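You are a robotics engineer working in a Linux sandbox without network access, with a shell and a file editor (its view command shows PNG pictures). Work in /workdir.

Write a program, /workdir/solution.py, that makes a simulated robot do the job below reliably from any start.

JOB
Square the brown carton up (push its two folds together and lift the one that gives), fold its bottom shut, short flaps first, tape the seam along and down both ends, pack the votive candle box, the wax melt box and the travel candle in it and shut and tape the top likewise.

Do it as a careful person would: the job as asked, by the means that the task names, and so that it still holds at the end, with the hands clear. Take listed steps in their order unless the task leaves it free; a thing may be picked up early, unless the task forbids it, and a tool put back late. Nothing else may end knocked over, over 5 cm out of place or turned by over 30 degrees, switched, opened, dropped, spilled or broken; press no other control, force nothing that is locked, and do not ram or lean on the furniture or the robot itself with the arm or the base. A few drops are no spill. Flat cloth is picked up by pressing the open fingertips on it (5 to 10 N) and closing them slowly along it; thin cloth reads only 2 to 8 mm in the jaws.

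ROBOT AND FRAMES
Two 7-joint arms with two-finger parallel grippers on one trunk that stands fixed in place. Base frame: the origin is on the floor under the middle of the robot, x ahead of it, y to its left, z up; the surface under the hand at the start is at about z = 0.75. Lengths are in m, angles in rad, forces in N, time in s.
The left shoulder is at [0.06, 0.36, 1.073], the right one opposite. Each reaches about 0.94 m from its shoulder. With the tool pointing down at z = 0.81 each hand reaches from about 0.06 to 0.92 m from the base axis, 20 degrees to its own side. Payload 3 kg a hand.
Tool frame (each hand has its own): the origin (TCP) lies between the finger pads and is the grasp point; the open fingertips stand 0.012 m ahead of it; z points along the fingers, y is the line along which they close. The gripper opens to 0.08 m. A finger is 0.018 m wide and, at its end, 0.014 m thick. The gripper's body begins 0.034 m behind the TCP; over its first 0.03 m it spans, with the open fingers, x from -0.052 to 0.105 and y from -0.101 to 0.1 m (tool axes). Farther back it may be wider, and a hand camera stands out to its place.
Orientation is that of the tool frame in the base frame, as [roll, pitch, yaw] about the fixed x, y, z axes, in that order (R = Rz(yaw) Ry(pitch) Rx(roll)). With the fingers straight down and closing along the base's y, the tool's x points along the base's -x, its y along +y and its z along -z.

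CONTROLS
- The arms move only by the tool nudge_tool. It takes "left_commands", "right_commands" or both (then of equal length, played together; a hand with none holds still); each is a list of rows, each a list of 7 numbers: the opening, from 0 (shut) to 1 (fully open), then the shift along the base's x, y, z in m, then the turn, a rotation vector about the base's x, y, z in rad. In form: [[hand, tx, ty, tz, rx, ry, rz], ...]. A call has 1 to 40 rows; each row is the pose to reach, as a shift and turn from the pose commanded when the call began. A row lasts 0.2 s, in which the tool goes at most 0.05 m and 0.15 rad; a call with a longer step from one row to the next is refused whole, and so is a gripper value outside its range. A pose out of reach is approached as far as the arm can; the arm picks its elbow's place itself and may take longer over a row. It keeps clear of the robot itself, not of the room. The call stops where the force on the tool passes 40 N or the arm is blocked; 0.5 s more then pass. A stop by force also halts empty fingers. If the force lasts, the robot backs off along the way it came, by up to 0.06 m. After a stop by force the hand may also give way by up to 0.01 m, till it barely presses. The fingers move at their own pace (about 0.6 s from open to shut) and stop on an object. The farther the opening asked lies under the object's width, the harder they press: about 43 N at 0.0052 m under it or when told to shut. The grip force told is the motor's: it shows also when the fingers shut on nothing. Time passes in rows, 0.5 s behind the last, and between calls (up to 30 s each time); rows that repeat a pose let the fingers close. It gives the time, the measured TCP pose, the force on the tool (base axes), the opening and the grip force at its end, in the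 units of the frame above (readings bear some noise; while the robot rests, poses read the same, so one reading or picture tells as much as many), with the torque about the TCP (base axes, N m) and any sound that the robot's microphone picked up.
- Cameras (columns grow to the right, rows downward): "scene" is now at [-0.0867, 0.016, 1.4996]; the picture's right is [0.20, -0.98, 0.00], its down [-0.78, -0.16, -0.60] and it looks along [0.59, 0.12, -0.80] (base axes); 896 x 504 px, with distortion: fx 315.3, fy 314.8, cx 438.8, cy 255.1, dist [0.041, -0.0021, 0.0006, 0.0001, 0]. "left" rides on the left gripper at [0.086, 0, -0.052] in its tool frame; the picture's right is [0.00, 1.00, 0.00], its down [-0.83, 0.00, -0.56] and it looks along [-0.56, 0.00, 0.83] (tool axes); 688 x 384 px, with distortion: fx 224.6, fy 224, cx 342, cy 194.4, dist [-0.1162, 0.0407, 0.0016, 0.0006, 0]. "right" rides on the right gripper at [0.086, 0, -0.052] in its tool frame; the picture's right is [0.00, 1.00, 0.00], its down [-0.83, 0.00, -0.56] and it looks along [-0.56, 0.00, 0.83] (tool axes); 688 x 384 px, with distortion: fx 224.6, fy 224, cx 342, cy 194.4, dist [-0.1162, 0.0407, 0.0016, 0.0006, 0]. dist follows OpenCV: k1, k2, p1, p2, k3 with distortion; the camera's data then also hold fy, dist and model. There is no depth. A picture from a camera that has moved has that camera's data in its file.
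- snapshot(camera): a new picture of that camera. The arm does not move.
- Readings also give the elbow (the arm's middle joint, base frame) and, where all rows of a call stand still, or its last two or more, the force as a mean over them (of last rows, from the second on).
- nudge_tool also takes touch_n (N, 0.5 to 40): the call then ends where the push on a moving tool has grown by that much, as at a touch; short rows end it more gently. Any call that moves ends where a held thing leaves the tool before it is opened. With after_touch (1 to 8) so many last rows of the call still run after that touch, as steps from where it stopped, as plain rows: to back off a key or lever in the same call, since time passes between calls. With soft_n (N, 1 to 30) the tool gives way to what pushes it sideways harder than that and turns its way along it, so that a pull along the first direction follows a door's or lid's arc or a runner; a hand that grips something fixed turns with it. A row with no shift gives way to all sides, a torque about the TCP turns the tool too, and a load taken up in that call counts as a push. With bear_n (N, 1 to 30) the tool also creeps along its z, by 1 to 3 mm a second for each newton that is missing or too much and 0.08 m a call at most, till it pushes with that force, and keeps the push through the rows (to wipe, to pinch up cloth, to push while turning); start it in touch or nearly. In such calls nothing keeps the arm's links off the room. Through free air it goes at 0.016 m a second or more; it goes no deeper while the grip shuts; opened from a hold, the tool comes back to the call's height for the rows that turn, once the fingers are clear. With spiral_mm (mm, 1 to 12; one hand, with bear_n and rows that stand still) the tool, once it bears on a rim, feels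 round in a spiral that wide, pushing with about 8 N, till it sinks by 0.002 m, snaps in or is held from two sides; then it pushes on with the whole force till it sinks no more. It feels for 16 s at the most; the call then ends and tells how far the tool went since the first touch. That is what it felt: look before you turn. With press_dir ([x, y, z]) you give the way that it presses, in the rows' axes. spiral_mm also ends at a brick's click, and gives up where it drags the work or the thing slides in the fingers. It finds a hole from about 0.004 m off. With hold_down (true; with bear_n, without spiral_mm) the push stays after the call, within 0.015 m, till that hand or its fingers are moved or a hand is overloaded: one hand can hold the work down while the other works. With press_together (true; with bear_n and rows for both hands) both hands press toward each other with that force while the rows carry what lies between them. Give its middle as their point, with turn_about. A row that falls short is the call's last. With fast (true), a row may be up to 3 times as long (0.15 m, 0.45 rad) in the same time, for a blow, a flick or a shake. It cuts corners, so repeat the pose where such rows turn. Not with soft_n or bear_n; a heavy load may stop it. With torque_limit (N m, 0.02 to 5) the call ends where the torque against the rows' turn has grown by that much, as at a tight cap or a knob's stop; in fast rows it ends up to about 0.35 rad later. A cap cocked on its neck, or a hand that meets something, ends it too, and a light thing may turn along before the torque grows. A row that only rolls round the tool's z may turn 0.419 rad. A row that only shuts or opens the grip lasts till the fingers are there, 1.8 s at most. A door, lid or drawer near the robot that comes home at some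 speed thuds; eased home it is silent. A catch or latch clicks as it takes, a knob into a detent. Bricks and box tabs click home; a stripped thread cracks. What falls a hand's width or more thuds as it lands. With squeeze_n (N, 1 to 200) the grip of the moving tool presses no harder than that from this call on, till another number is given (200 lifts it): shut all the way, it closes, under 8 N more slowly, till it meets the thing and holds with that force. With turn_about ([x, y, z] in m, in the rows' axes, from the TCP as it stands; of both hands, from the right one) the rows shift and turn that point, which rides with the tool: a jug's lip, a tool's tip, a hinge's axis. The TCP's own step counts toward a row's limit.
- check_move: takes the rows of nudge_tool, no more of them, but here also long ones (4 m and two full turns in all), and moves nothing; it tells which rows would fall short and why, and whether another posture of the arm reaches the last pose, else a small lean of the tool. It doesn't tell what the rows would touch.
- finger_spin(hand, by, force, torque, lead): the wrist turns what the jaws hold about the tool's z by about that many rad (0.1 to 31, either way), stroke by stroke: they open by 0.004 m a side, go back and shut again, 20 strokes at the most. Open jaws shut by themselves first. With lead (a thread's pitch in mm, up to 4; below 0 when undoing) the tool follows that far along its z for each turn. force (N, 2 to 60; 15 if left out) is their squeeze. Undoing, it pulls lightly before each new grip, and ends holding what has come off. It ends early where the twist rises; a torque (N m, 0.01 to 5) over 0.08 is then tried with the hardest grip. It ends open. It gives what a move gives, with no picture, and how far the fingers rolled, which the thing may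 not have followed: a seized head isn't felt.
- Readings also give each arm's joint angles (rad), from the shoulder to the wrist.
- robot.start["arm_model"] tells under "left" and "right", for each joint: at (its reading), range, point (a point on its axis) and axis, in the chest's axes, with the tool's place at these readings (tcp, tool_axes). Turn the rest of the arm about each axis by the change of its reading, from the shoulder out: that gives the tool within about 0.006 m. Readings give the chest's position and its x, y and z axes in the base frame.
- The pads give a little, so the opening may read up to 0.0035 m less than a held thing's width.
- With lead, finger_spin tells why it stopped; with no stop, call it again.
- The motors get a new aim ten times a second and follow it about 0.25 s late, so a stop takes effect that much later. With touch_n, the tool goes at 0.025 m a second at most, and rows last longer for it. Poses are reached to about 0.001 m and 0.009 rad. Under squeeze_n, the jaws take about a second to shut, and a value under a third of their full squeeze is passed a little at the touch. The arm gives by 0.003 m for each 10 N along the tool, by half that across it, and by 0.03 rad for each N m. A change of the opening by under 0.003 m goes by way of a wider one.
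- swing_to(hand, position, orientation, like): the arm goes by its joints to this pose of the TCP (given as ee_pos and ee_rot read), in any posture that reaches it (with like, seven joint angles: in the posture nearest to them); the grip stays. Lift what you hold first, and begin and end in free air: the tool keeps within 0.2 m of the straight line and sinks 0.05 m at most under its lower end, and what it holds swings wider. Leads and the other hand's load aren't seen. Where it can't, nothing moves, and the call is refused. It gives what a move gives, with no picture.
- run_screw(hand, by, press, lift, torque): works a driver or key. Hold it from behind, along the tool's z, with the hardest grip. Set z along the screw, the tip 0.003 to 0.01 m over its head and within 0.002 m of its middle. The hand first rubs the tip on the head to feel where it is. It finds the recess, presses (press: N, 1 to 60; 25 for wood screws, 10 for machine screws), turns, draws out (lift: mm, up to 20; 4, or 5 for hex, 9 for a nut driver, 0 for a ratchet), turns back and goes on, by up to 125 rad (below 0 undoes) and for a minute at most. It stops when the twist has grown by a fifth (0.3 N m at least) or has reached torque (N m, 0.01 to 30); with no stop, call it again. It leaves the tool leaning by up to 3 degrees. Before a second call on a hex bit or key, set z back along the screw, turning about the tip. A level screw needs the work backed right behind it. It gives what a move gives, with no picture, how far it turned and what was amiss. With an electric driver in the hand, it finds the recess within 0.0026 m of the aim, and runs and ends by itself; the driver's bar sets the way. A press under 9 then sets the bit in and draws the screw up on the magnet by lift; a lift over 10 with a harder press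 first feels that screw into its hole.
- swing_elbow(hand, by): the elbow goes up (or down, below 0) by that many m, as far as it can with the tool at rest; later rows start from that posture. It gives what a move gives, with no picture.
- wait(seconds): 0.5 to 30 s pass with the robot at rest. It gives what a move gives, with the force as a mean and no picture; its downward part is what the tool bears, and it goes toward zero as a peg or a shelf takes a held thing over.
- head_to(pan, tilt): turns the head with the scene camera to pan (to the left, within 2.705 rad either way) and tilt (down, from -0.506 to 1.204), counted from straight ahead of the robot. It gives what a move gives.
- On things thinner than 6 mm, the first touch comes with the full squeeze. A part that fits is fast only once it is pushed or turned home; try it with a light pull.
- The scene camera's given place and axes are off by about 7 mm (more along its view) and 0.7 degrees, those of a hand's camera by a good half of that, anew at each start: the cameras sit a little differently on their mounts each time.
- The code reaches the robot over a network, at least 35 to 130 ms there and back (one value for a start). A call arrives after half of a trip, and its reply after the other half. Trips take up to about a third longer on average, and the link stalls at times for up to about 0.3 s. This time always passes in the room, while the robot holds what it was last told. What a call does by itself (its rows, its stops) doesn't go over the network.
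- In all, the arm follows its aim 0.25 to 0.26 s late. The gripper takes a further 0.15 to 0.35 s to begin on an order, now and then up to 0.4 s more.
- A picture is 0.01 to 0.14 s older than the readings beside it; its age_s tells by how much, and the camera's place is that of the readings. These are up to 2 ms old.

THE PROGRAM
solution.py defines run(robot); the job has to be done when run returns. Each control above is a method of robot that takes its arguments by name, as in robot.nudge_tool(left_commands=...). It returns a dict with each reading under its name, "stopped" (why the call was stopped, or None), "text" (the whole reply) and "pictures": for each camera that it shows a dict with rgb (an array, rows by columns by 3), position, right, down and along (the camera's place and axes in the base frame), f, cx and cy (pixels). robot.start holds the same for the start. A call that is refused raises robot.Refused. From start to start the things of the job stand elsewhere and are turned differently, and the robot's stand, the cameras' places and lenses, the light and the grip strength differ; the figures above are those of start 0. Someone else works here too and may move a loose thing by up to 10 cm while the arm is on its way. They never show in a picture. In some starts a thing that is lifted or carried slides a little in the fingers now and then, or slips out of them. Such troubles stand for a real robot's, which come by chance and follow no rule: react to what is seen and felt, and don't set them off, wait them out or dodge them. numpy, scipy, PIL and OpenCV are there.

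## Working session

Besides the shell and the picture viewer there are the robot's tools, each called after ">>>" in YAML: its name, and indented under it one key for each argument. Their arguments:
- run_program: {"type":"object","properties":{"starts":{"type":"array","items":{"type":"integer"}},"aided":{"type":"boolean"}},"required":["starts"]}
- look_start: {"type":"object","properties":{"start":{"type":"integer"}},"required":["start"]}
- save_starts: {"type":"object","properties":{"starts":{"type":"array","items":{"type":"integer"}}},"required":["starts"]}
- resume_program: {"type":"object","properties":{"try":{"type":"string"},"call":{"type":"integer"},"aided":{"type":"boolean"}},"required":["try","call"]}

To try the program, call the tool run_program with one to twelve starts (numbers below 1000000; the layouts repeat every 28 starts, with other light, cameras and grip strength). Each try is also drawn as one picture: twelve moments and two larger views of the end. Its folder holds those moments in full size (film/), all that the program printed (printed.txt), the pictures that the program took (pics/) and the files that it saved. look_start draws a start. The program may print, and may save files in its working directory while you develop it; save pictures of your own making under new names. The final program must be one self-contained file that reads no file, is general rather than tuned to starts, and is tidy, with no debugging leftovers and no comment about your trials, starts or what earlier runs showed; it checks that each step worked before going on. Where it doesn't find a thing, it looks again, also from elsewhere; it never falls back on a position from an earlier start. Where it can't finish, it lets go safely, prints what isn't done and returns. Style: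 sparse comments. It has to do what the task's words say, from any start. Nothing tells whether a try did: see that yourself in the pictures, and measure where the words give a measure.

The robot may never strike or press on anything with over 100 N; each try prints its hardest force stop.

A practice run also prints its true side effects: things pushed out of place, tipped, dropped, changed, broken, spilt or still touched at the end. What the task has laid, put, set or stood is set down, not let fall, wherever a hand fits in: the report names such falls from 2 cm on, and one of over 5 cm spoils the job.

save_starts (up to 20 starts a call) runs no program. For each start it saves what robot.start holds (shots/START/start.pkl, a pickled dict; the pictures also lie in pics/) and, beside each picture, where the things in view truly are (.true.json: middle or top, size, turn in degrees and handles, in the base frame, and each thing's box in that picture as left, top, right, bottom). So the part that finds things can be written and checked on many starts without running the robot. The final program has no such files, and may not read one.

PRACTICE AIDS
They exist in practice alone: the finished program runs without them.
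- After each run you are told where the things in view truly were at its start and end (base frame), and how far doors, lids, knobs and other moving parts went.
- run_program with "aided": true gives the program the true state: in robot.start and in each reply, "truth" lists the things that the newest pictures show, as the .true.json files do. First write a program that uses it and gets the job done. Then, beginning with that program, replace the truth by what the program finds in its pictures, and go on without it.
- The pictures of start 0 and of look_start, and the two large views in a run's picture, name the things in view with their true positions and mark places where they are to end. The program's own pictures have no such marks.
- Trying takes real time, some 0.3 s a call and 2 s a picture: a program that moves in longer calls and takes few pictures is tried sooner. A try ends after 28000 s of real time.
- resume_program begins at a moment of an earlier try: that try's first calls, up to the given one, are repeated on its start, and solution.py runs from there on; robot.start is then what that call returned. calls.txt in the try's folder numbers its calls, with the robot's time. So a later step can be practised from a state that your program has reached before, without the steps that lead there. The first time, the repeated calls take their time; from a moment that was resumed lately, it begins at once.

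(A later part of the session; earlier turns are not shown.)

```bash
cd /workdir && for s in 25 3 0; do echo == $s; cat runs/078_start$s/log.txt | cut -c1-220 | head -70; done
```

```text
== 25
9 SEE tape (0.6476, -0.2000, -3.6) err -2,1,0.4 [wax  n22 a0.46 f0.42 m0.86; trav n31 a0.60 f0.60 m0.89; all n1984 a0.93 f0.93]
9 SEE voti (0.5752, 0.5284, 170.5) err -3,0,0.5 []
9 SEE wax  (0.5350, 0.3873, 144.6) err -2,-1,0.6 []
9 SEE trav (0.4306, 0.3604, -7.0) err -1,0,-0.0 []
9 SEE flat (0.5381, 0.1205, -3.1) err -1,0,0.1 v [] sq2
table (0.3480, 0.6400, 0.0) leaflets [(0.6976, 0.1930, 7.0), (0.7420, -0.6300, -1.0)] clutter [(0.42, -0.87, 0.69, -0.51), (0.46, -0.48, 0.65, -0.38)]
mounts [ 1  4 -8 -2  8 -3] [-1  3  2 -4  2 -1] [ 2  1  6 -9  3  2]
20 SEE tape (0.6494, -0.2001, -3.2) err -0,1,0.8 [tape n141 a0.92 f0.91]
27 butt 0.0219 7.5 [0.   3.14 0.33 0.09] L 0,0,0 R 0,0,0 sq2 @1,0,0.2
36 hangs 0.0219 39.8 [-0.07  0.03  0.05] L 0,0,1 R -1,0,-4 sq2 @1,0,0.2
46 over 0.0219 [0.11 0.34 0.02] L 0,-1,-1 R 1,1,-4 sq2 @1,0,0.2
52 touch 0.0219 [ 0.7373 -0.2049  1.0091] L 0,0,-1 R 0,0,-3 sq2 
68 laid 0.0219 [ 0.5028 -0.19    0.783 ] L 1,0,-1 R -1,0,1 sq2 @1,0,0.2
== 0review call 24 t 71
75 SEE flat (0.5383, 0.1205, -3.2) err -1,0,0.0 v [flat n627 a0.93 f0.93] sq2
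75 SEE tape (0.6105, -0.1933, -3.3) err -3,2,-0.3 [tape n28 a0.43 f0.26; tape n17 a0.35 f0.17 m0.40; tape n38 a0.51 f0.43 m0.62]
== 1turn_gun_over call 29 t 75
  SWING right 0.38 
82 SEE tape (0.6125, -0.1942, -2.3) err -1,1,0.7 [tape n109 a0.92 f0.87]
89 butt 0.0223 6.9 [0.   3.14 0.33 0.09] L 0,0,0 R 0,-1,0 sq2 @1,-1,0.0
98 hangs 0.0219 39.3 [ 0.11  0.06 -0.01] L -1,0,0 R 0,0,-4 sq2 
107 over 0.0219 [-0.09  0.28 -0.05] L 0,0,0 R 0,0,-5 sq2 
113 touch 0.0219 [ 0.7374 -0.2045  1.0179] L 0,0,0 R 0,-1,-3 sq2 
129 laid 0.0219 [ 0.5029 -0.1896  0.783 ] L -1,0,1 R 0,0,0 sq2 @1,-1,0.0
== 2review call 50 t 133
137 SEE flat (0.5383, 0.1209, -3.2) err -1,1,-0.0 v [flat n585 a0.93 f0.93] sq2
137 SEE tape (0.6115, -0.2004, -2.1) err -1,-0,-0.1 [tape n93 a0.89 f0.88]
== 3take_gun call 55 t 137
140 SEE tape (0.6134, -0.2011, -1.7) err 0,-1,0.3 [tape n180 a0.85 f0.83]
  held [ 2.2  0.6 -1.4] [0.7 0.4] 75 0.99
154 gun 0.0218 40.1 L 0,0,0 R 0,0,-5 sq2 @1,-0,0.1
== 4lay_gun call 65 t 154
  held [ 0.7 -0.3 -0.9] [ 0.9 -0.2] 83 1.0
173 SEE tape (0.6481, -0.1991, -3.7) err -1,0,0.3 [tape n202 a0.94 f0.94]
== 5plan call 75 t 173
== 6end call 75 t 173
== 3
9 SEE tape (0.4349, -0.6584, 311.9) err -1,1,-0.1 [wax  n58 a0.70 f0.67 m0.87; trav n80 a0.79 f0.79 m0.91; all n1845 a0.93 f0.87]
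9 SEE voti (0.6905, -0.0830, 48.5) err 0,-0,-0.5 []
9 SEE wax  (0.8391, -0.0741, 158.8) err -1,-0,-0.2 []
9 SEE trav (0.8678, -0.1792, 3.1) err -0,-0,-0.0 []
9 SEE flat (0.6136, -0.3091, -59.2) err -1,0,0.1 v [] sq2
table (0.8421, 0.1349, -45.0) leaflets [(0.7897, -0.4156, -32.0), (0.2354, -1.0318, -45.0)] clutter [(-0.18, -1.08, 0.17, -0.73), (0.09, -0.92, 0.34, -0.67), (0.69, -0.64, 1.12, -0.2)]
mounts [ 2  3  7  1  9 -2] [ 3  0  0  3 -3  1] [ 0  1  1 -3 -1  2]
23 SEE tape (0.4359, -0.6583, 311.9) err -0,1,-0.1 [tape n149 a0.96 f0.94]
32 butt 0.0223 8.1 [0.   3.14 0.33 0.13] L 0,0,0 R 0,1,0 sq2 
  STOP 37.3 stopped in row 26 (right hand): the held thing left the tool; the commanded pose is now the measured one [('right', array([-0.0505,  0.0563, -0.049 ]))]
38 hangs 0.0000 15.6 [ 0.01 -0.01  0.02] L 0,0,1 R 0,0,0 sq2 
== 0review call 18 t 42
48 SEE flat (0.6135, -0.3095, -59.2) err -1,-0,0.2 v [flat n566 a0.93 f0.85] sq2
48 SEE tape (0.2125, -0.8030, 67.7) err -156,-292,-54.3 [tape n44 a0.45 f0.19 m0.48; tape n9 a0.64 f0.24 m0.56; tape n20 a0.91 f0.61 m0.57]
== 1turn_gun_over call 23 t 48
  LOW 48 right -3.12 [  0.5   2.1   1.4  -3.1   1.8   0.7 100. ]
Trouble in turn_gun_over: the right hand cannot reach its place
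  RETRY 48 turn_gun_over:2246 enter:483 
== 2review call 28 t 54
56 SEE flat (0.6140, -0.3091, -59.2) err -0,0,0.2 v [flat n567 a0.93 f0.86] sq2
== 3turn_gun_over call 33 t 56
  LOW 56 right -3.12 [  0.5   2.1   1.4  -3.1   1.8   0.7 100. ]
Trouble in turn_gun_over: the right hand cannot reach its place
  RETRY 56 turn_gun_over:2246 enter:483 
== 4review call 38 t 59
60 SEE flat (0.6139, -0.3091, -59.2) err -0,0,0.1 v [flat n558 a0.93 f0.85] sq2
== 5turn_gun_over call 43 t 60
  LOW 60 right -3.12 [  0.5   2.1   1.4  -3.1   1.8   0.7 100. ]
Trouble in turn_gun_over: the right hand cannot reach its place
  RETRY 60 turn_gun_over:2246 enter:483 
== 6review call 48 t 64
66 SEE flat (0.6135, -0.3085, -59.1) err -1,1,0.2 v [flat n561 a0.94 f0.86] sq2
== 7turn_gun_over call 53 t 66
  LOW 66 right -3.12 [  0.5   2.1   1.4  -3.1   1.8   0.7 100. ]
Trouble in turn_gun_over: the right hand cannot reach its place
  RETRY 66 turn_gun_over:2246 enter:483 
== 8review call 58 t 69
70 SEE flat (0.6138, -0.3091, -59.1) err -0,0,0.2 v [flat n578 a0.94 f0.87] sq2
== 9turn_gun_over call 63 t 70
  LOW 70 right -3.12 [  0.5   2.1   1.4  -3.1   1.8   0.7 100. ]
Trouble in turn_gun_over: the right hand cannot reach its place
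  RETRY 70 turn_gun_over:2246 enter:483 
== 10review call 68 t 74
75 SEE flat (0.6140, -0.3093, -59.2) err -0,-0,0.1 v [flat n553 a0.93 f0.85] sq2
== 11turn_gun_over call 73 t 75
  LOW 75 right -3.12 [  0.5   2.1   1.4  -3.1   1.8   0.7 100. ]
Trouble in turn_gun_over: the right hand cannot reach its place
  RETRY 75 turn_gun_over:2246 enter:483 
== 12end call 80 t 81
== 0
9 SEE tape (0.4105, -0.2265, -0.4) err -1,2,0.6 [wax  n33 a0.66 f0.66 m0.84; trav n47 a0.94 f0.94 m0.92; all n1776 a0.94 f0.88]
9 SEE voti (0.5054, 0.3685, 32.8) err 0,3,-0.2 []
9 SEE wax  (0.3456, 0.3839, 21.8) err 1,2,-0.2 []
9 SEE trav (0.6169, 0.3055, -5.2) err 1,3,0.0 []
9 SEE flat (0.5125, 0.0361, -14.2) err 1,1,-0.0 v [] sq2
table (0.2530, 0.5950, 0.0) leaflets [(0.6657, 0.0359, -1.0), (0.6430, -0.6860, -1.0)] clutter [(0.31, -0.91, 0.57, -0.55), (0.41, -0.75, 0.46, -0.66), (0.36, -0.53, 0.54, -0.42)]
mounts [ 0  0  4 -2  4 -5] [ 3  0 -5 -4  7  8] [ 1 -3 -4 -4  9 -4]
  LOW 9 right -0.09 [ -0.1   0.5   2.7   4.4   0.4   0.5 100. ]
```

```bash
cd /workdir && cat src/c_rig.py src/b_arm.py
```

```text
class Rig:
    """Both arms: keeps the commanded poses, picks postures and keeps clear of the room."""

    def __init__(self, robot):
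        self.robot, self.now = robot, dict(robot.start)
        chest = np.array(self.now['chest position'], float)
        self.arm = {s: Arm(s, self.now['arm_model'][s], chest) for s in SIDES}
        self.aimed = {s: self.pose(s) for s in SIDES}
        self.grip = {s: min(1.0, self.width(s) / 0.08) for s in SIDES}
        self.load, self.planned = dict.fromkeys(SIDES, ()), dict.fromkeys(SIDES, ())
        self.room, self.heard, self.entered, self.balked = {'head': HEAD}, '', {}, []

    def pose(self, side):
        return np.array(self.now[side + '_ee_pos']), Rotation.from_euler('xyz', self.now[side + '_ee_rot']).as_matrix()

    def force(self, side):
        return np.array(self.now[side + '_contact_force'])

    def torque(self, side):
        return np.array(self.now[side + '_torque'])

    def width(self, side):
        return self.now[side + '_grip_width']

    def holds(self, side):
        return self.grip[side] < 0.05 and self.width(side) > 0.012 and 'left the tool' not in str(self.now['stopped'])

    def joints(self, side):
        return np.array(self.now[side + '_joint angles'])

    def shifted(self, side, by):
        return self.aimed[side][0] + by, self.aimed[side][1]

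    def read(self, reply):
        self.now.update(reply)
        self.heard += ' '.join(line for line in reply['text'].split('\n') if line.startswith('heard'))

    def wait(self, seconds=0.5):
        self.read(self.robot.wait(seconds=seconds))

    def move(self, paths, step=0.045, angle=0.14, **options):
        """Plays waypoints (position, rotation[, opening]) of one or both hands together; tells if it was stopped."""
        last, grip, rows = dict(self.aimed), dict(self.grip), {s: [] for s in paths}
        for k in range(max(map(len, paths.values()))):
            goal = {s: path[min(k, len(path) - 1)] for s, path in paths.items()}
            n = max(steps(last[s], goal[s], step, angle) for s in paths)
            for s in paths:
                grip[s] = goal[s][2] if len(goal[s]) > 2 else grip[s]
                rows[s] += [(*between(last[s], goal[s], (i + 1) / n), grip[s]) for i in range(n)]
                last[s] = goal[s][:2]
        self.spare_walls(rows)
        audit(self, rows)  # DEV
        most = 40
        most = FINE[0] or most  # DEV
        for first in range(0, len(next(iter(rows.values()))), most):
            part = {s: rows[s][first:first + most] for s in paths}
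            commands = {s + '_commands': [[float(g), *map(float, p - self.aimed[s][0]), *map(float, rotvec(R @ self.aimed[s][1].T))]
                                          for p, R, g in part[s]] for s in paths}
            self.read(self.robot.nudge_tool(**commands, **options))
            stopped = bool(self.now['stopped']) or 'out of reach' in self.now['text']
            for s in paths:
                self.aimed[s], self.grip[s] = part[s][-1][:2], part[s][-1][2]
                stopped |= steps(self.pose(s), self.aimed[s], 0.025, 0.15) > 1
            trace(self, paths, stopped, options)  # DEV
            if stopped:
                self.aimed.update({s: self.pose(s) for s in paths})
                return True
        return False

    def go(self, paths, step=0.045, angle=0.14, **options):
        if self.move(paths, step, angle, **options):
            if 'left the tool' not in str(self.now['stopped']):
                self.balked += [self.entered[side] for side in paths if side in self.entered]
            raise Failed(self.now['stopped'] or 'a hand fell short of its place')

    def spare_walls(self, paths):
        """The arms pick their elbows' places themselves; one that leans on something, or would meet a wall, is raised."""
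        for side in [side for side in paths if f'{side} forearm leant' in self.now['text'] or self.wall_gap(side, paths[side]) < -0.005]:
            print('  ELBOW', round(self.now['t']), side, round(self.wall_gap(side, paths[side]), 3), self.joints(side).round(2))  # DEV
            with suppress(self.robot.Refused):
                self.read(self.robot.swing_elbow(hand=side, by=0.05))
            print('   then', round(self.wall_gap(side, paths[side]), 3), self.joints(side).round(2))  # DEV

    def wall_gap(self, side, poses):
        at, radius = self.arm[side].body(self.arm[side].follow(self.joints(side)[None], poses)[0][0])
        return min([1.0] + [(block.distance(at) - radius)[:, :len(LINKS)].min() for block in self.room.get('walls', [])])

    def set_grip(self, side, opening, **options):
        self.move({side: [(*self.aimed[side], opening)]}, **options)

    def bear(self, ways, force, most, give=GIVE, rest=0.0):
        """Moves hands on, each its way, till they press with a force; tells how far each went."""
        gone = dict.fromkeys(ways, 0.0)
        for _ in range(14):
            missing = {s: force + (self.force(s) - rest) @ way for s, way in ways.items()}
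            if max(missing.values()) < 0.2 * force:
                return gone
            if max(gone.values()) >= most:
                break
            by = {s: np.clip(missing[s] * give * (1.5 if missing[s] > 0.8 * force else 1), 0, 0.004) for s in ways}
            self.go({s: [self.shifted(s, ways[s] * by[s])] for s in ways})
            gone = {s: gone[s] + by[s] for s in ways}
        raise Failed('a hand met nothing to press on')

    def standing(self, side):
        return Way(side, [self.aimed[side]], self.grip[side], None, self.load[side])

    def body(self, way, q):
        return self.arm[way.side].body(q, [finger_balls(way.opening), *way.load])

    def gaps(self, way, tracks, ignore=()):
        """The least clearance of the links and of the hand, for each track; only the hand may ignore things."""
        at, radius = self.body(way, tracks)
        gap, links, hand = np.full(at.shape[:-1], 1.0), len(LINKS), len(LINKS) + len(HAND)
        gap[..., :hand] = at[..., :hand, 2] - TABLE
        for name, blocks in self.room.items():
            part = np.s_[:, :, :links if name in ignore else None]
            for block in blocks:
                gap[part] = np.minimum(gap[part], block.distance(at[part]))
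        gap = (gap - radius).min(1)
        return np.array([gap[:, :links].min(1), gap[:, links:].min(1)])

    def apart(self, way, tracks):
        """How near the arm comes to the other one, as that stands, on each track."""
        other = OTHER[way.side]
        at, radius = self.body(way, tracks)
        return (Cloud(*self.body(self.standing(other), self.joints(other))).distance(at) - radius).min((-2, -1))

    def rate(self, way, q, ignore=(), slack=(0, 0)):
        """Rates start postures for a way: 1 is ample, under 0 impossible."""
        tracks, short = self.arm[way.side].follow(q, dense(way.poses))
        limit, agility = self.arm[way.side].ease(tracks)
        links, hand = self.gaps(way, tracks, ignore)
        marks = np.array([(limit - 0.02) / 0.3, (agility - 0.05) / 0.15, (links + slack[0]) / 0.04,
                          0.3 + (hand + slack[1]) / 0.015, 2 - short / 0.001, 1.5 - 0.45 * np.abs(tracks[..., 2]).max(1)])
        mark = np.minimum(marks, 1).min(0) + 0.03 * np.minimum(marks[:3], 3).sum(0) * (marks.min(0) > 0)
        spacing = np.ones(len(q))  # DEV
        for cloud in way.shun:
            spacing = (cloud.distance(self.body(way, tracks[:, ::-2])[0][..., :len(LINKS), :]) - LINKS[:, 4]).min((1, 2))
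            mark *= np.clip(0.45 + spacing / 0.05, 0.15, 1)
        self.marks = np.vstack([marks, spacing * 100])  # DEV
        return mark, tracks

    def best(self, way, ignore=()):
        q = self.arm[way.side].postures(way.poses[0], self.joints(way.side))
        if not len(q):
            return np.array([-9.0]), None
        marks, tracks = self.rate(way, q, ignore)
        order = np.argsort(-marks + 0.02 * abs(marks.max()) * np.abs(q - self.joints(way.side)).sum(1))
        self.marks = self.marks[:, order]  # DEV
        return marks[order], tracks[order]

    def choose(self, ways, ignore=('carton',), enough=0.8):
        """The first of the ways that is ample, else the best, with its mark."""
        best = -9.0, ways[0] if ways else None
        blocks = [block for name, blocks in self.room.items() if name not in ignore for block in blocks]
        for way in ways:
            if not self.arm[way.side].spans(way.poses):
                continue
            if 0.4 + clearance(hand_balls(way.poses, finger_balls(way.opening), *way.load), blocks) / 0.015 > max(best[0], -0.5):
                balks = sum(steps(other.poses[0], way.poses[0], 0.05, angle) < 2
                            for other in self.balked if other.side == way.side for angle in (0.1, np.pi))
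                mark = self.best(way, ignore)[0][0]
                mark = min(mark, mark * 0.75 ** balks)
                best = (mark, way) if mark > best[0] + 0.05 else best
            if best[0] > enough:
                break
        return best

    def enter(self, ways, ignore=('carton',), beside=False):
        """Chooses among the ways and brings the hand to its beginning. The other hand makes room, unless this one is to work beside it."""
        self.spare_walls({side: [self.aimed[side]] for side in SIDES})
        if beside:
            ways = [way._replace(shun=way.shun + self.planned[OTHER[way.side]]) for way in ways]
        way = self.choose(ways, ignore)[1]
        if not way:
            raise Unreachable('there is no room for a hand')
        side, (marks, tracks) = way.side, self.best(way, ignore)
        self.entered[side] = way
        note_mark(self, side, marks)  # DEV
        if marks[0] < 0:
            raise Unreachable(f'the {side} hand cannot reach its place')
        tracks = tracks[marks >= 0.75 * marks[0]][:8]

        def arrives():
            return self.glide(way, ignore, marks[0], beside) or self.swing_over(way, tracks)

        if not ((beside or self.apart(way, tracks[0]) > 0.025) and arrives()):
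            if beside or not (self.make_room(OTHER[side], Cloud(*self.body(way, tracks[0, ::3]))) and arrives()):
                self.balked.append(way)
                raise Unreachable(f'there is no clear way for the {side} arm')
        self.planned[side] = (Cloud(*self.body(way, self.arm[side].follow(self.joints(side)[None], dense(way.poses, 0.06, 0.3))[0])),)
        return way

    def enter_both(self, left, right):
        way = self.choose(right)[1]
        return self.enter([other._replace(shun=other.shun or (hand_cloud(way.poses),)) for other in left]), self.enter([way], beside=True)

    def make_room(self, side, cloud):
        self.planned[OTHER[side]], self.room['move'] = (cloud,), [cloud]
        way = self.choose([self.standing(side)._replace(poses=[(vec(x, OUT[side] * y, z), leaning(OUT[side] * EY, 10 * DEG))])
                           for y, z in ((0.38, 1.12), (0.5, 1.15), (0.28, 1.2), (0.42, 1.3), (0.62, 1.2))
                           for x in (0.42, 0.3, 0.55, 0.15)], ())[1]
        del self.room['move']
        return self.enter([way], (), beside=True)

    def leeway(self, way, *postures):
        """By how much links and hand may come nearer to the room than usual, as they do at the ends of a way."""
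        return np.maximum(0, 0.012 - self.gaps(way, np.array(postures)[None])[:, 0])

    def glide(self, way, ignore, wanted, beside):
        """Goes to the beginning of a way in straight lines, if that ends in a good posture."""
        side, here, goal, now = way.side, self.aimed[way.side], way.poses[0][:2], self.joints(way.side)
        top = max(here[0][2], goal[0][2])
        for route in [[goal]] + [[raised(here, z - here[0][2]), raised(goal, z - goal[0][2]), goal] for z in top + vec(0, 0.08, 0.16)]:
            transit = way._replace(poses=[here] + route, load=self.load[side], shun=())
            track = self.arm[side].follow(now[None], dense(transit.poses))[0]
            slack, spacing = self.leeway(transit, now, track[0, -1]), self.apart(transit, track[0, :, None])
            if (self.rate(transit, now[None], slack=slack)[0][0] > 0 and (self.gaps(transit, track)[:, 0] + slack).min() > 0.008
                    and spacing.min() > min(0.02, spacing[0] - 0.003, max(0.0, spacing[-1] - 0.003))):
                mark, onward = self.rate(way, track[:, -1], ignore)
                if mark[0] > 0.85 * min(1, wanted) and (beside or self.apart(way, onward[0]) > 0.02):
                    self.go({side: [(*pose, way.opening) for pose in route]}, *(0.022, 0.08) * bool(self.load[side]))
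                    return True
        return False

    def swing_over(self, way, tracks):
        """Goes to the beginning of a way by the joints, straight or through one posture between, from and to free air."""
        side, here, goal, now = way.side, self.aimed[way.side], way.poses[0][:2], self.joints(way.side)
        transit, rng = way._replace(load=self.load[side], shun=()), np.random.default_rng(0)
        slack, (low, high) = self.leeway(transit, now, tracks[0, 0]), self.arm[side].limits.T

        def lifted(q, pose):
            for by in (0, 0.1, 0.2):
                mark, track = self.rate(transit._replace(poses=[pose, raised(pose, by)]), q[None], slack=slack)
                if not by or (mark[0] > 0 and self.apart(transit, track[0]) > -0.003):
                    yield by, track[0, -1]

        for detours, count in ((0, 8), (60, 3)):
            for first in tracks[:count, 0]:
                for (up, a), (down, b) in sorted(product(lifted(now, here), lifted(first, goal)), key=lambda pair: pair[0][0] + pair[1][0]):
                    vias = (a + b) / 2 + rng.normal(0, 1, (detours + 1, 7)) * np.linspace(0, 0.7, detours + 1)[:, None]
                    vias = np.clip(vias, low + 0.1, high - 0.1)
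                    swings = np.concatenate([np.linspace(a, vias, 14), np.linspace(vias, b, 14)]).transpose(1, 0, 2)
                    upward = self.arm[side].forward(swings.reshape(-1, 7))[1][:, 2, 2].reshape(len(vias), -1).max(1)
                    links, hand = self.gaps(transit, swings)
                    clear = np.flatnonzero((np.min([links + slack[0] + 0.005, hand, self.apart(transit, swings)], 0) > 0.015)
                                           & ((upward < 0.25) | (not self.load[side])))
                    if len(clear):
                        if up or way.opening != self.grip[side]:
                            self.go({side: [(*raised(here, up), way.opening)]})
                        if clear[0]:
                            self.swing(side, vias[clear[0]])
                        self.swing(side, b, raised(goal, down))
                        self.go({side: [goal]})
                        return True
        return False

    def swing(self, side, like, pose=None, halvings=3):
        """Swings to a posture; in parts, if the tool would stray from the straight line, and by rows where a short part is refused."""
        p, R = self.arm[side].forward(np.linspace(self.joints(side), like, 12))[:2]
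        pose = pose or (p[-1], R[-1])
        if not halvings or (np.abs(p - np.linspace(p[0], p[-1], 12)).max() < 0.12 and p[:, 2].min() > min(p[0, 2], p[-1, 2]) - 0.03):
            try:
                self.read(self.robot.swing_to(hand=side, position=pose[0].tolist(), like=like.tolist(),
                                              orientation=Rotation.from_matrix(pose[1]).as_euler('xyz').tolist()))
                self.aimed[side] = self.pose(side)
                note_swing(self, side, like)  # DEV
                if self.now['stopped']:
                    raise Failed('a swing was stopped')
                return
            except self.robot.Refused:
                print('  swing refused', halvings, __import__('sys').exc_info()[1], self.joints(side).round(2), like.round(2))  # DEV
                if not halvings:
                    return self.go({side: [*zip(p[3:-1:4], R[3:-1:4]), pose]})
        self.swing(side, (self.joints(side) + like) / 2, None, halvings - 1)
        self.swing(side, like, pose, halvings - 1)


def lattice(xs, ys, zs, radius):
    return [(x, y, z, radius) for x in xs for y in ys for z in zs]


# Balls (x, y, z, radius) that cover the hand, in the tool frame.
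HAND = np.array(
    lattice([0], np.linspace(-0.082, 0.082, 7), [-0.056, -0.088], 0.023)
    + lattice([-0.036], [0], [-0.055, -0.07], 0.02)
    + lattice([0.092], [0], [-0.062], 0.026)
    + lattice([0.06], [0], [-0.09], 0.018)
    + lattice(both(0.008), [0.078], [-0.123], 0.02)
    + lattice([0], [0], [-0.135, -0.18], 0.05))
GUN_BALLS = np.array(
    [(-0.065 + 0.028 * np.cos(a), 0.027 + 0.028 * np.sin(a), 0, 0.029) for a in np.arange(8) * np.pi / 4]
    + lattice([0.107, 0.065], [0], [0], 0.018) + lattice([-0.165, -0.138], [-0.025], [-0.014, 0.014], 0.016))
# Balls that cover the links: link, x, y (inward), z from the shoulder with all joints at zero, radius.
LINKS = np.array([
    (0, 0, 0, -0.14, 0.075), (0, 0, 0, 0, 0.085), (1, 0, 0, 0.1, 0.07), (2, 0, 0, 0.2, 0.07), (2, 0.03, 0, 0.28, 0.07),
    (2, 0.0825, 0.055, 0.316, 0.078), (2, 0.0825, -0.055, 0.316, 0.078),
    (3, 0.02, 0, 0.37, 0.07), (3, 0, 0, 0.44, 0.065), (4, 0, 0.01, 0.5, 0.062),
    (4, 0, 0.06, 0.56, 0.045), (4, 0, 0.085, 0.63, 0.04), (4, 0, 0.07, 0.7, 0.058),
    (5, 0, 0, 0.7, 0.055), (5, -0.088, 0, 0.665, 0.052), (5, -0.088, 0, 0.71, 0.052)])
HEAD = [Block(HOME, (-0.26, -0.14), both(0.025), (0, 0.7)), Block(HOME, (-0.22, -0.07), both(0.07), (0.7, 0.82))]


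def finger_balls(opening):
    half = opening * 0.04
    return np.array(lattice([-0.002, 0.002], both(half + 0.007), [0.005, -0.004], 0.007)
                    + lattice([0], both(half + 0.012), [-0.021], 0.012))


def hand_balls(poses, *extra):
    """The balls of a hand along a path, in the room."""
    balls = np.vstack([HAND, *extra])
    return np.vstack([np.column_stack([p + balls[:, :3] @ R.T, balls[:, 3]]) for p, R in dense(poses)])


def hand_cloud(poses):
    balls = hand_balls(poses)
    return Cloud(balls[:, :3], balls[:, 3])


def clearance(balls, blocks):
    return min([1.0] + [(block.distance(balls[:, :3]) - balls[:, 3]).min() for block in blocks])


class Arm:
    def __init__(self, side, model, chest):
        self.side, self.limits = side, np.array(model['range'], float)
        self.points = np.array(model['point'], float) + chest
        self.axes = np.array([unit(a) for a in model['axis']])
        self.cross = np.array([np.cross(np.eye(3), a) for a in self.axes])
        self.tcp = np.array(model['tcp'], float) + chest
        self.tool = Rotation.from_matrix(np.array(model['tool_axes']).T).as_matrix()
        self.zero = np.array(model['at'], float)
        R, t = self.links(np.zeros((1, 7)))
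        link = LINKS[:, 0].astype(int)
        self.shoulder = vec(*self.points[0, :2], chest[2])
        upright = self.shoulder + LINKS[:, 1:4] * [1, -OUT[side], 1]
        self.link, self.balls = link, np.einsum('bji,bj->bi', R[0, link], upright - t[0, link])

    def links(self, q):
        d = (q - self.zero)[:, :, None, None]
        r = np.eye(3) + np.sin(d) * self.cross + (1 - np.cos(d)) * (self.cross @ self.cross)
        shift = self.points - np.einsum('njab,jb->nja', r, self.points)
        R, t = r.copy(), shift.copy()
        for j in range(1, 7):
            R[:, j] = R[:, j - 1] @ r[:, j]
            t[:, j] = t[:, j - 1] + np.einsum('nab,nb->na', R[:, j - 1], shift[:, j])
        return R, t

    def forward(self, q):
        R, t = self.links(q)
        p = R[:, 6] @ self.tcp + t[:, 6]
        axes = np.einsum('njab,jb->nja', R, self.axes)
        points = np.einsum('njab,jb->nja', R, self.points) + t
        J = np.concatenate([cross(axes, p[:, None] - points), axes], 2).transpose(0, 2, 1)
        return p, R[:, 6] @ self.tool, J

    def approach(self, q, pose, damping=1e-5, most=0.4):
        p, R, J = self.forward(q)
        error = np.concatenate([pose[0] - p, rotvec(pose[1] @ R.transpose(0, 2, 1))], 1)
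        JJ = J @ J.transpose(0, 2, 1) + damping * np.eye(6)
        dq = np.einsum('nij,ni->nj', J, np.linalg.solve(JJ, error[..., None])[..., 0])
        return q + dq * np.minimum(1, most / (np.abs(dq).max(1, keepdims=True) + 1e-9)), np.abs(error).max(1)

    def spans(self, poses):
        behind = (self.tcp - self.points[5]) @ self.tool[:, 2]
        return max(np.linalg.norm(pose[0] - pose[1][:, 2] * behind - self.shoulder) for pose in poses) < 0.815

    def postures(self, pose, near):
        """Postures with the elbow up that reach a pose."""
        rng = np.random.default_rng(0)
        low, high = vec(-1.6, -0.9, -1.6, 1.0, -2.4, 0.0, -3.3), vec(1.6, 1.2, 1.6, 2.9, 2.4, 2.6, 1.8)
        q = np.vstack([near + rng.normal(0, 0.35, (40, 7)), rng.uniform(low, high, (120, 7))])
        for k in range(30):
            q, error = self.approach(q, pose, 1e-3 if k < 24 else 1e-6)
            q = np.clip(q, *self.limits.T)
        q = q[(error < 1e-3) & (np.abs(q[:, [0, 2]]) < 2.2).all(1)]
        return q[np.unique(np.round(q / 0.25), axis=0, return_index=True)[1]] if len(q) else q

    def follow(self, q, poses):
        """The joints' least motion along the poses, and how far it falls short of them."""
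        track, short = [], np.zeros(len(q))
        for pose in poses:
            q = self.approach(self.approach(q, pose)[0], pose)[0]
            q, error = self.approach(q, pose)
            short = np.maximum(short, error)
            track.append(q)
        return np.stack(track, 1), short

    def body(self, q, extra=()):
        """Balls of links, hand and load for joint angles of any leading shape."""
        R, t = self.links(q.reshape(-1, 7))
        hand = np.vstack([HAND, *extra])
        at = np.concatenate([np.einsum('nbij,bj->nbi', R[:, self.link], self.balls) + t[:, self.link],
                             np.einsum('nij,bj->nbi', R[:, 6], hand[:, :3] @ self.tool.T + self.tcp) + t[:, 6, None]], 1)
        return at.reshape(*q.shape[:-1], -1, 3), np.concatenate([LINKS[:, 4], hand[:, 3]])

    def ease(self, track):
        """How far a track keeps from the joints' limits and from singular postures."""
        limit = np.minimum(track - self.limits[:, 0], self.limits[:, 1] - track).min((1, 2))
        J = self.forward(track.reshape(-1, 7))[2] * vec(3, 3, 3, 1, 1, 1)[:, None]
        agility = np.linalg.svd(J, compute_uv=False)[:, -1].reshape(track.shape[:2]).min(1)
        return limit, agility
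```

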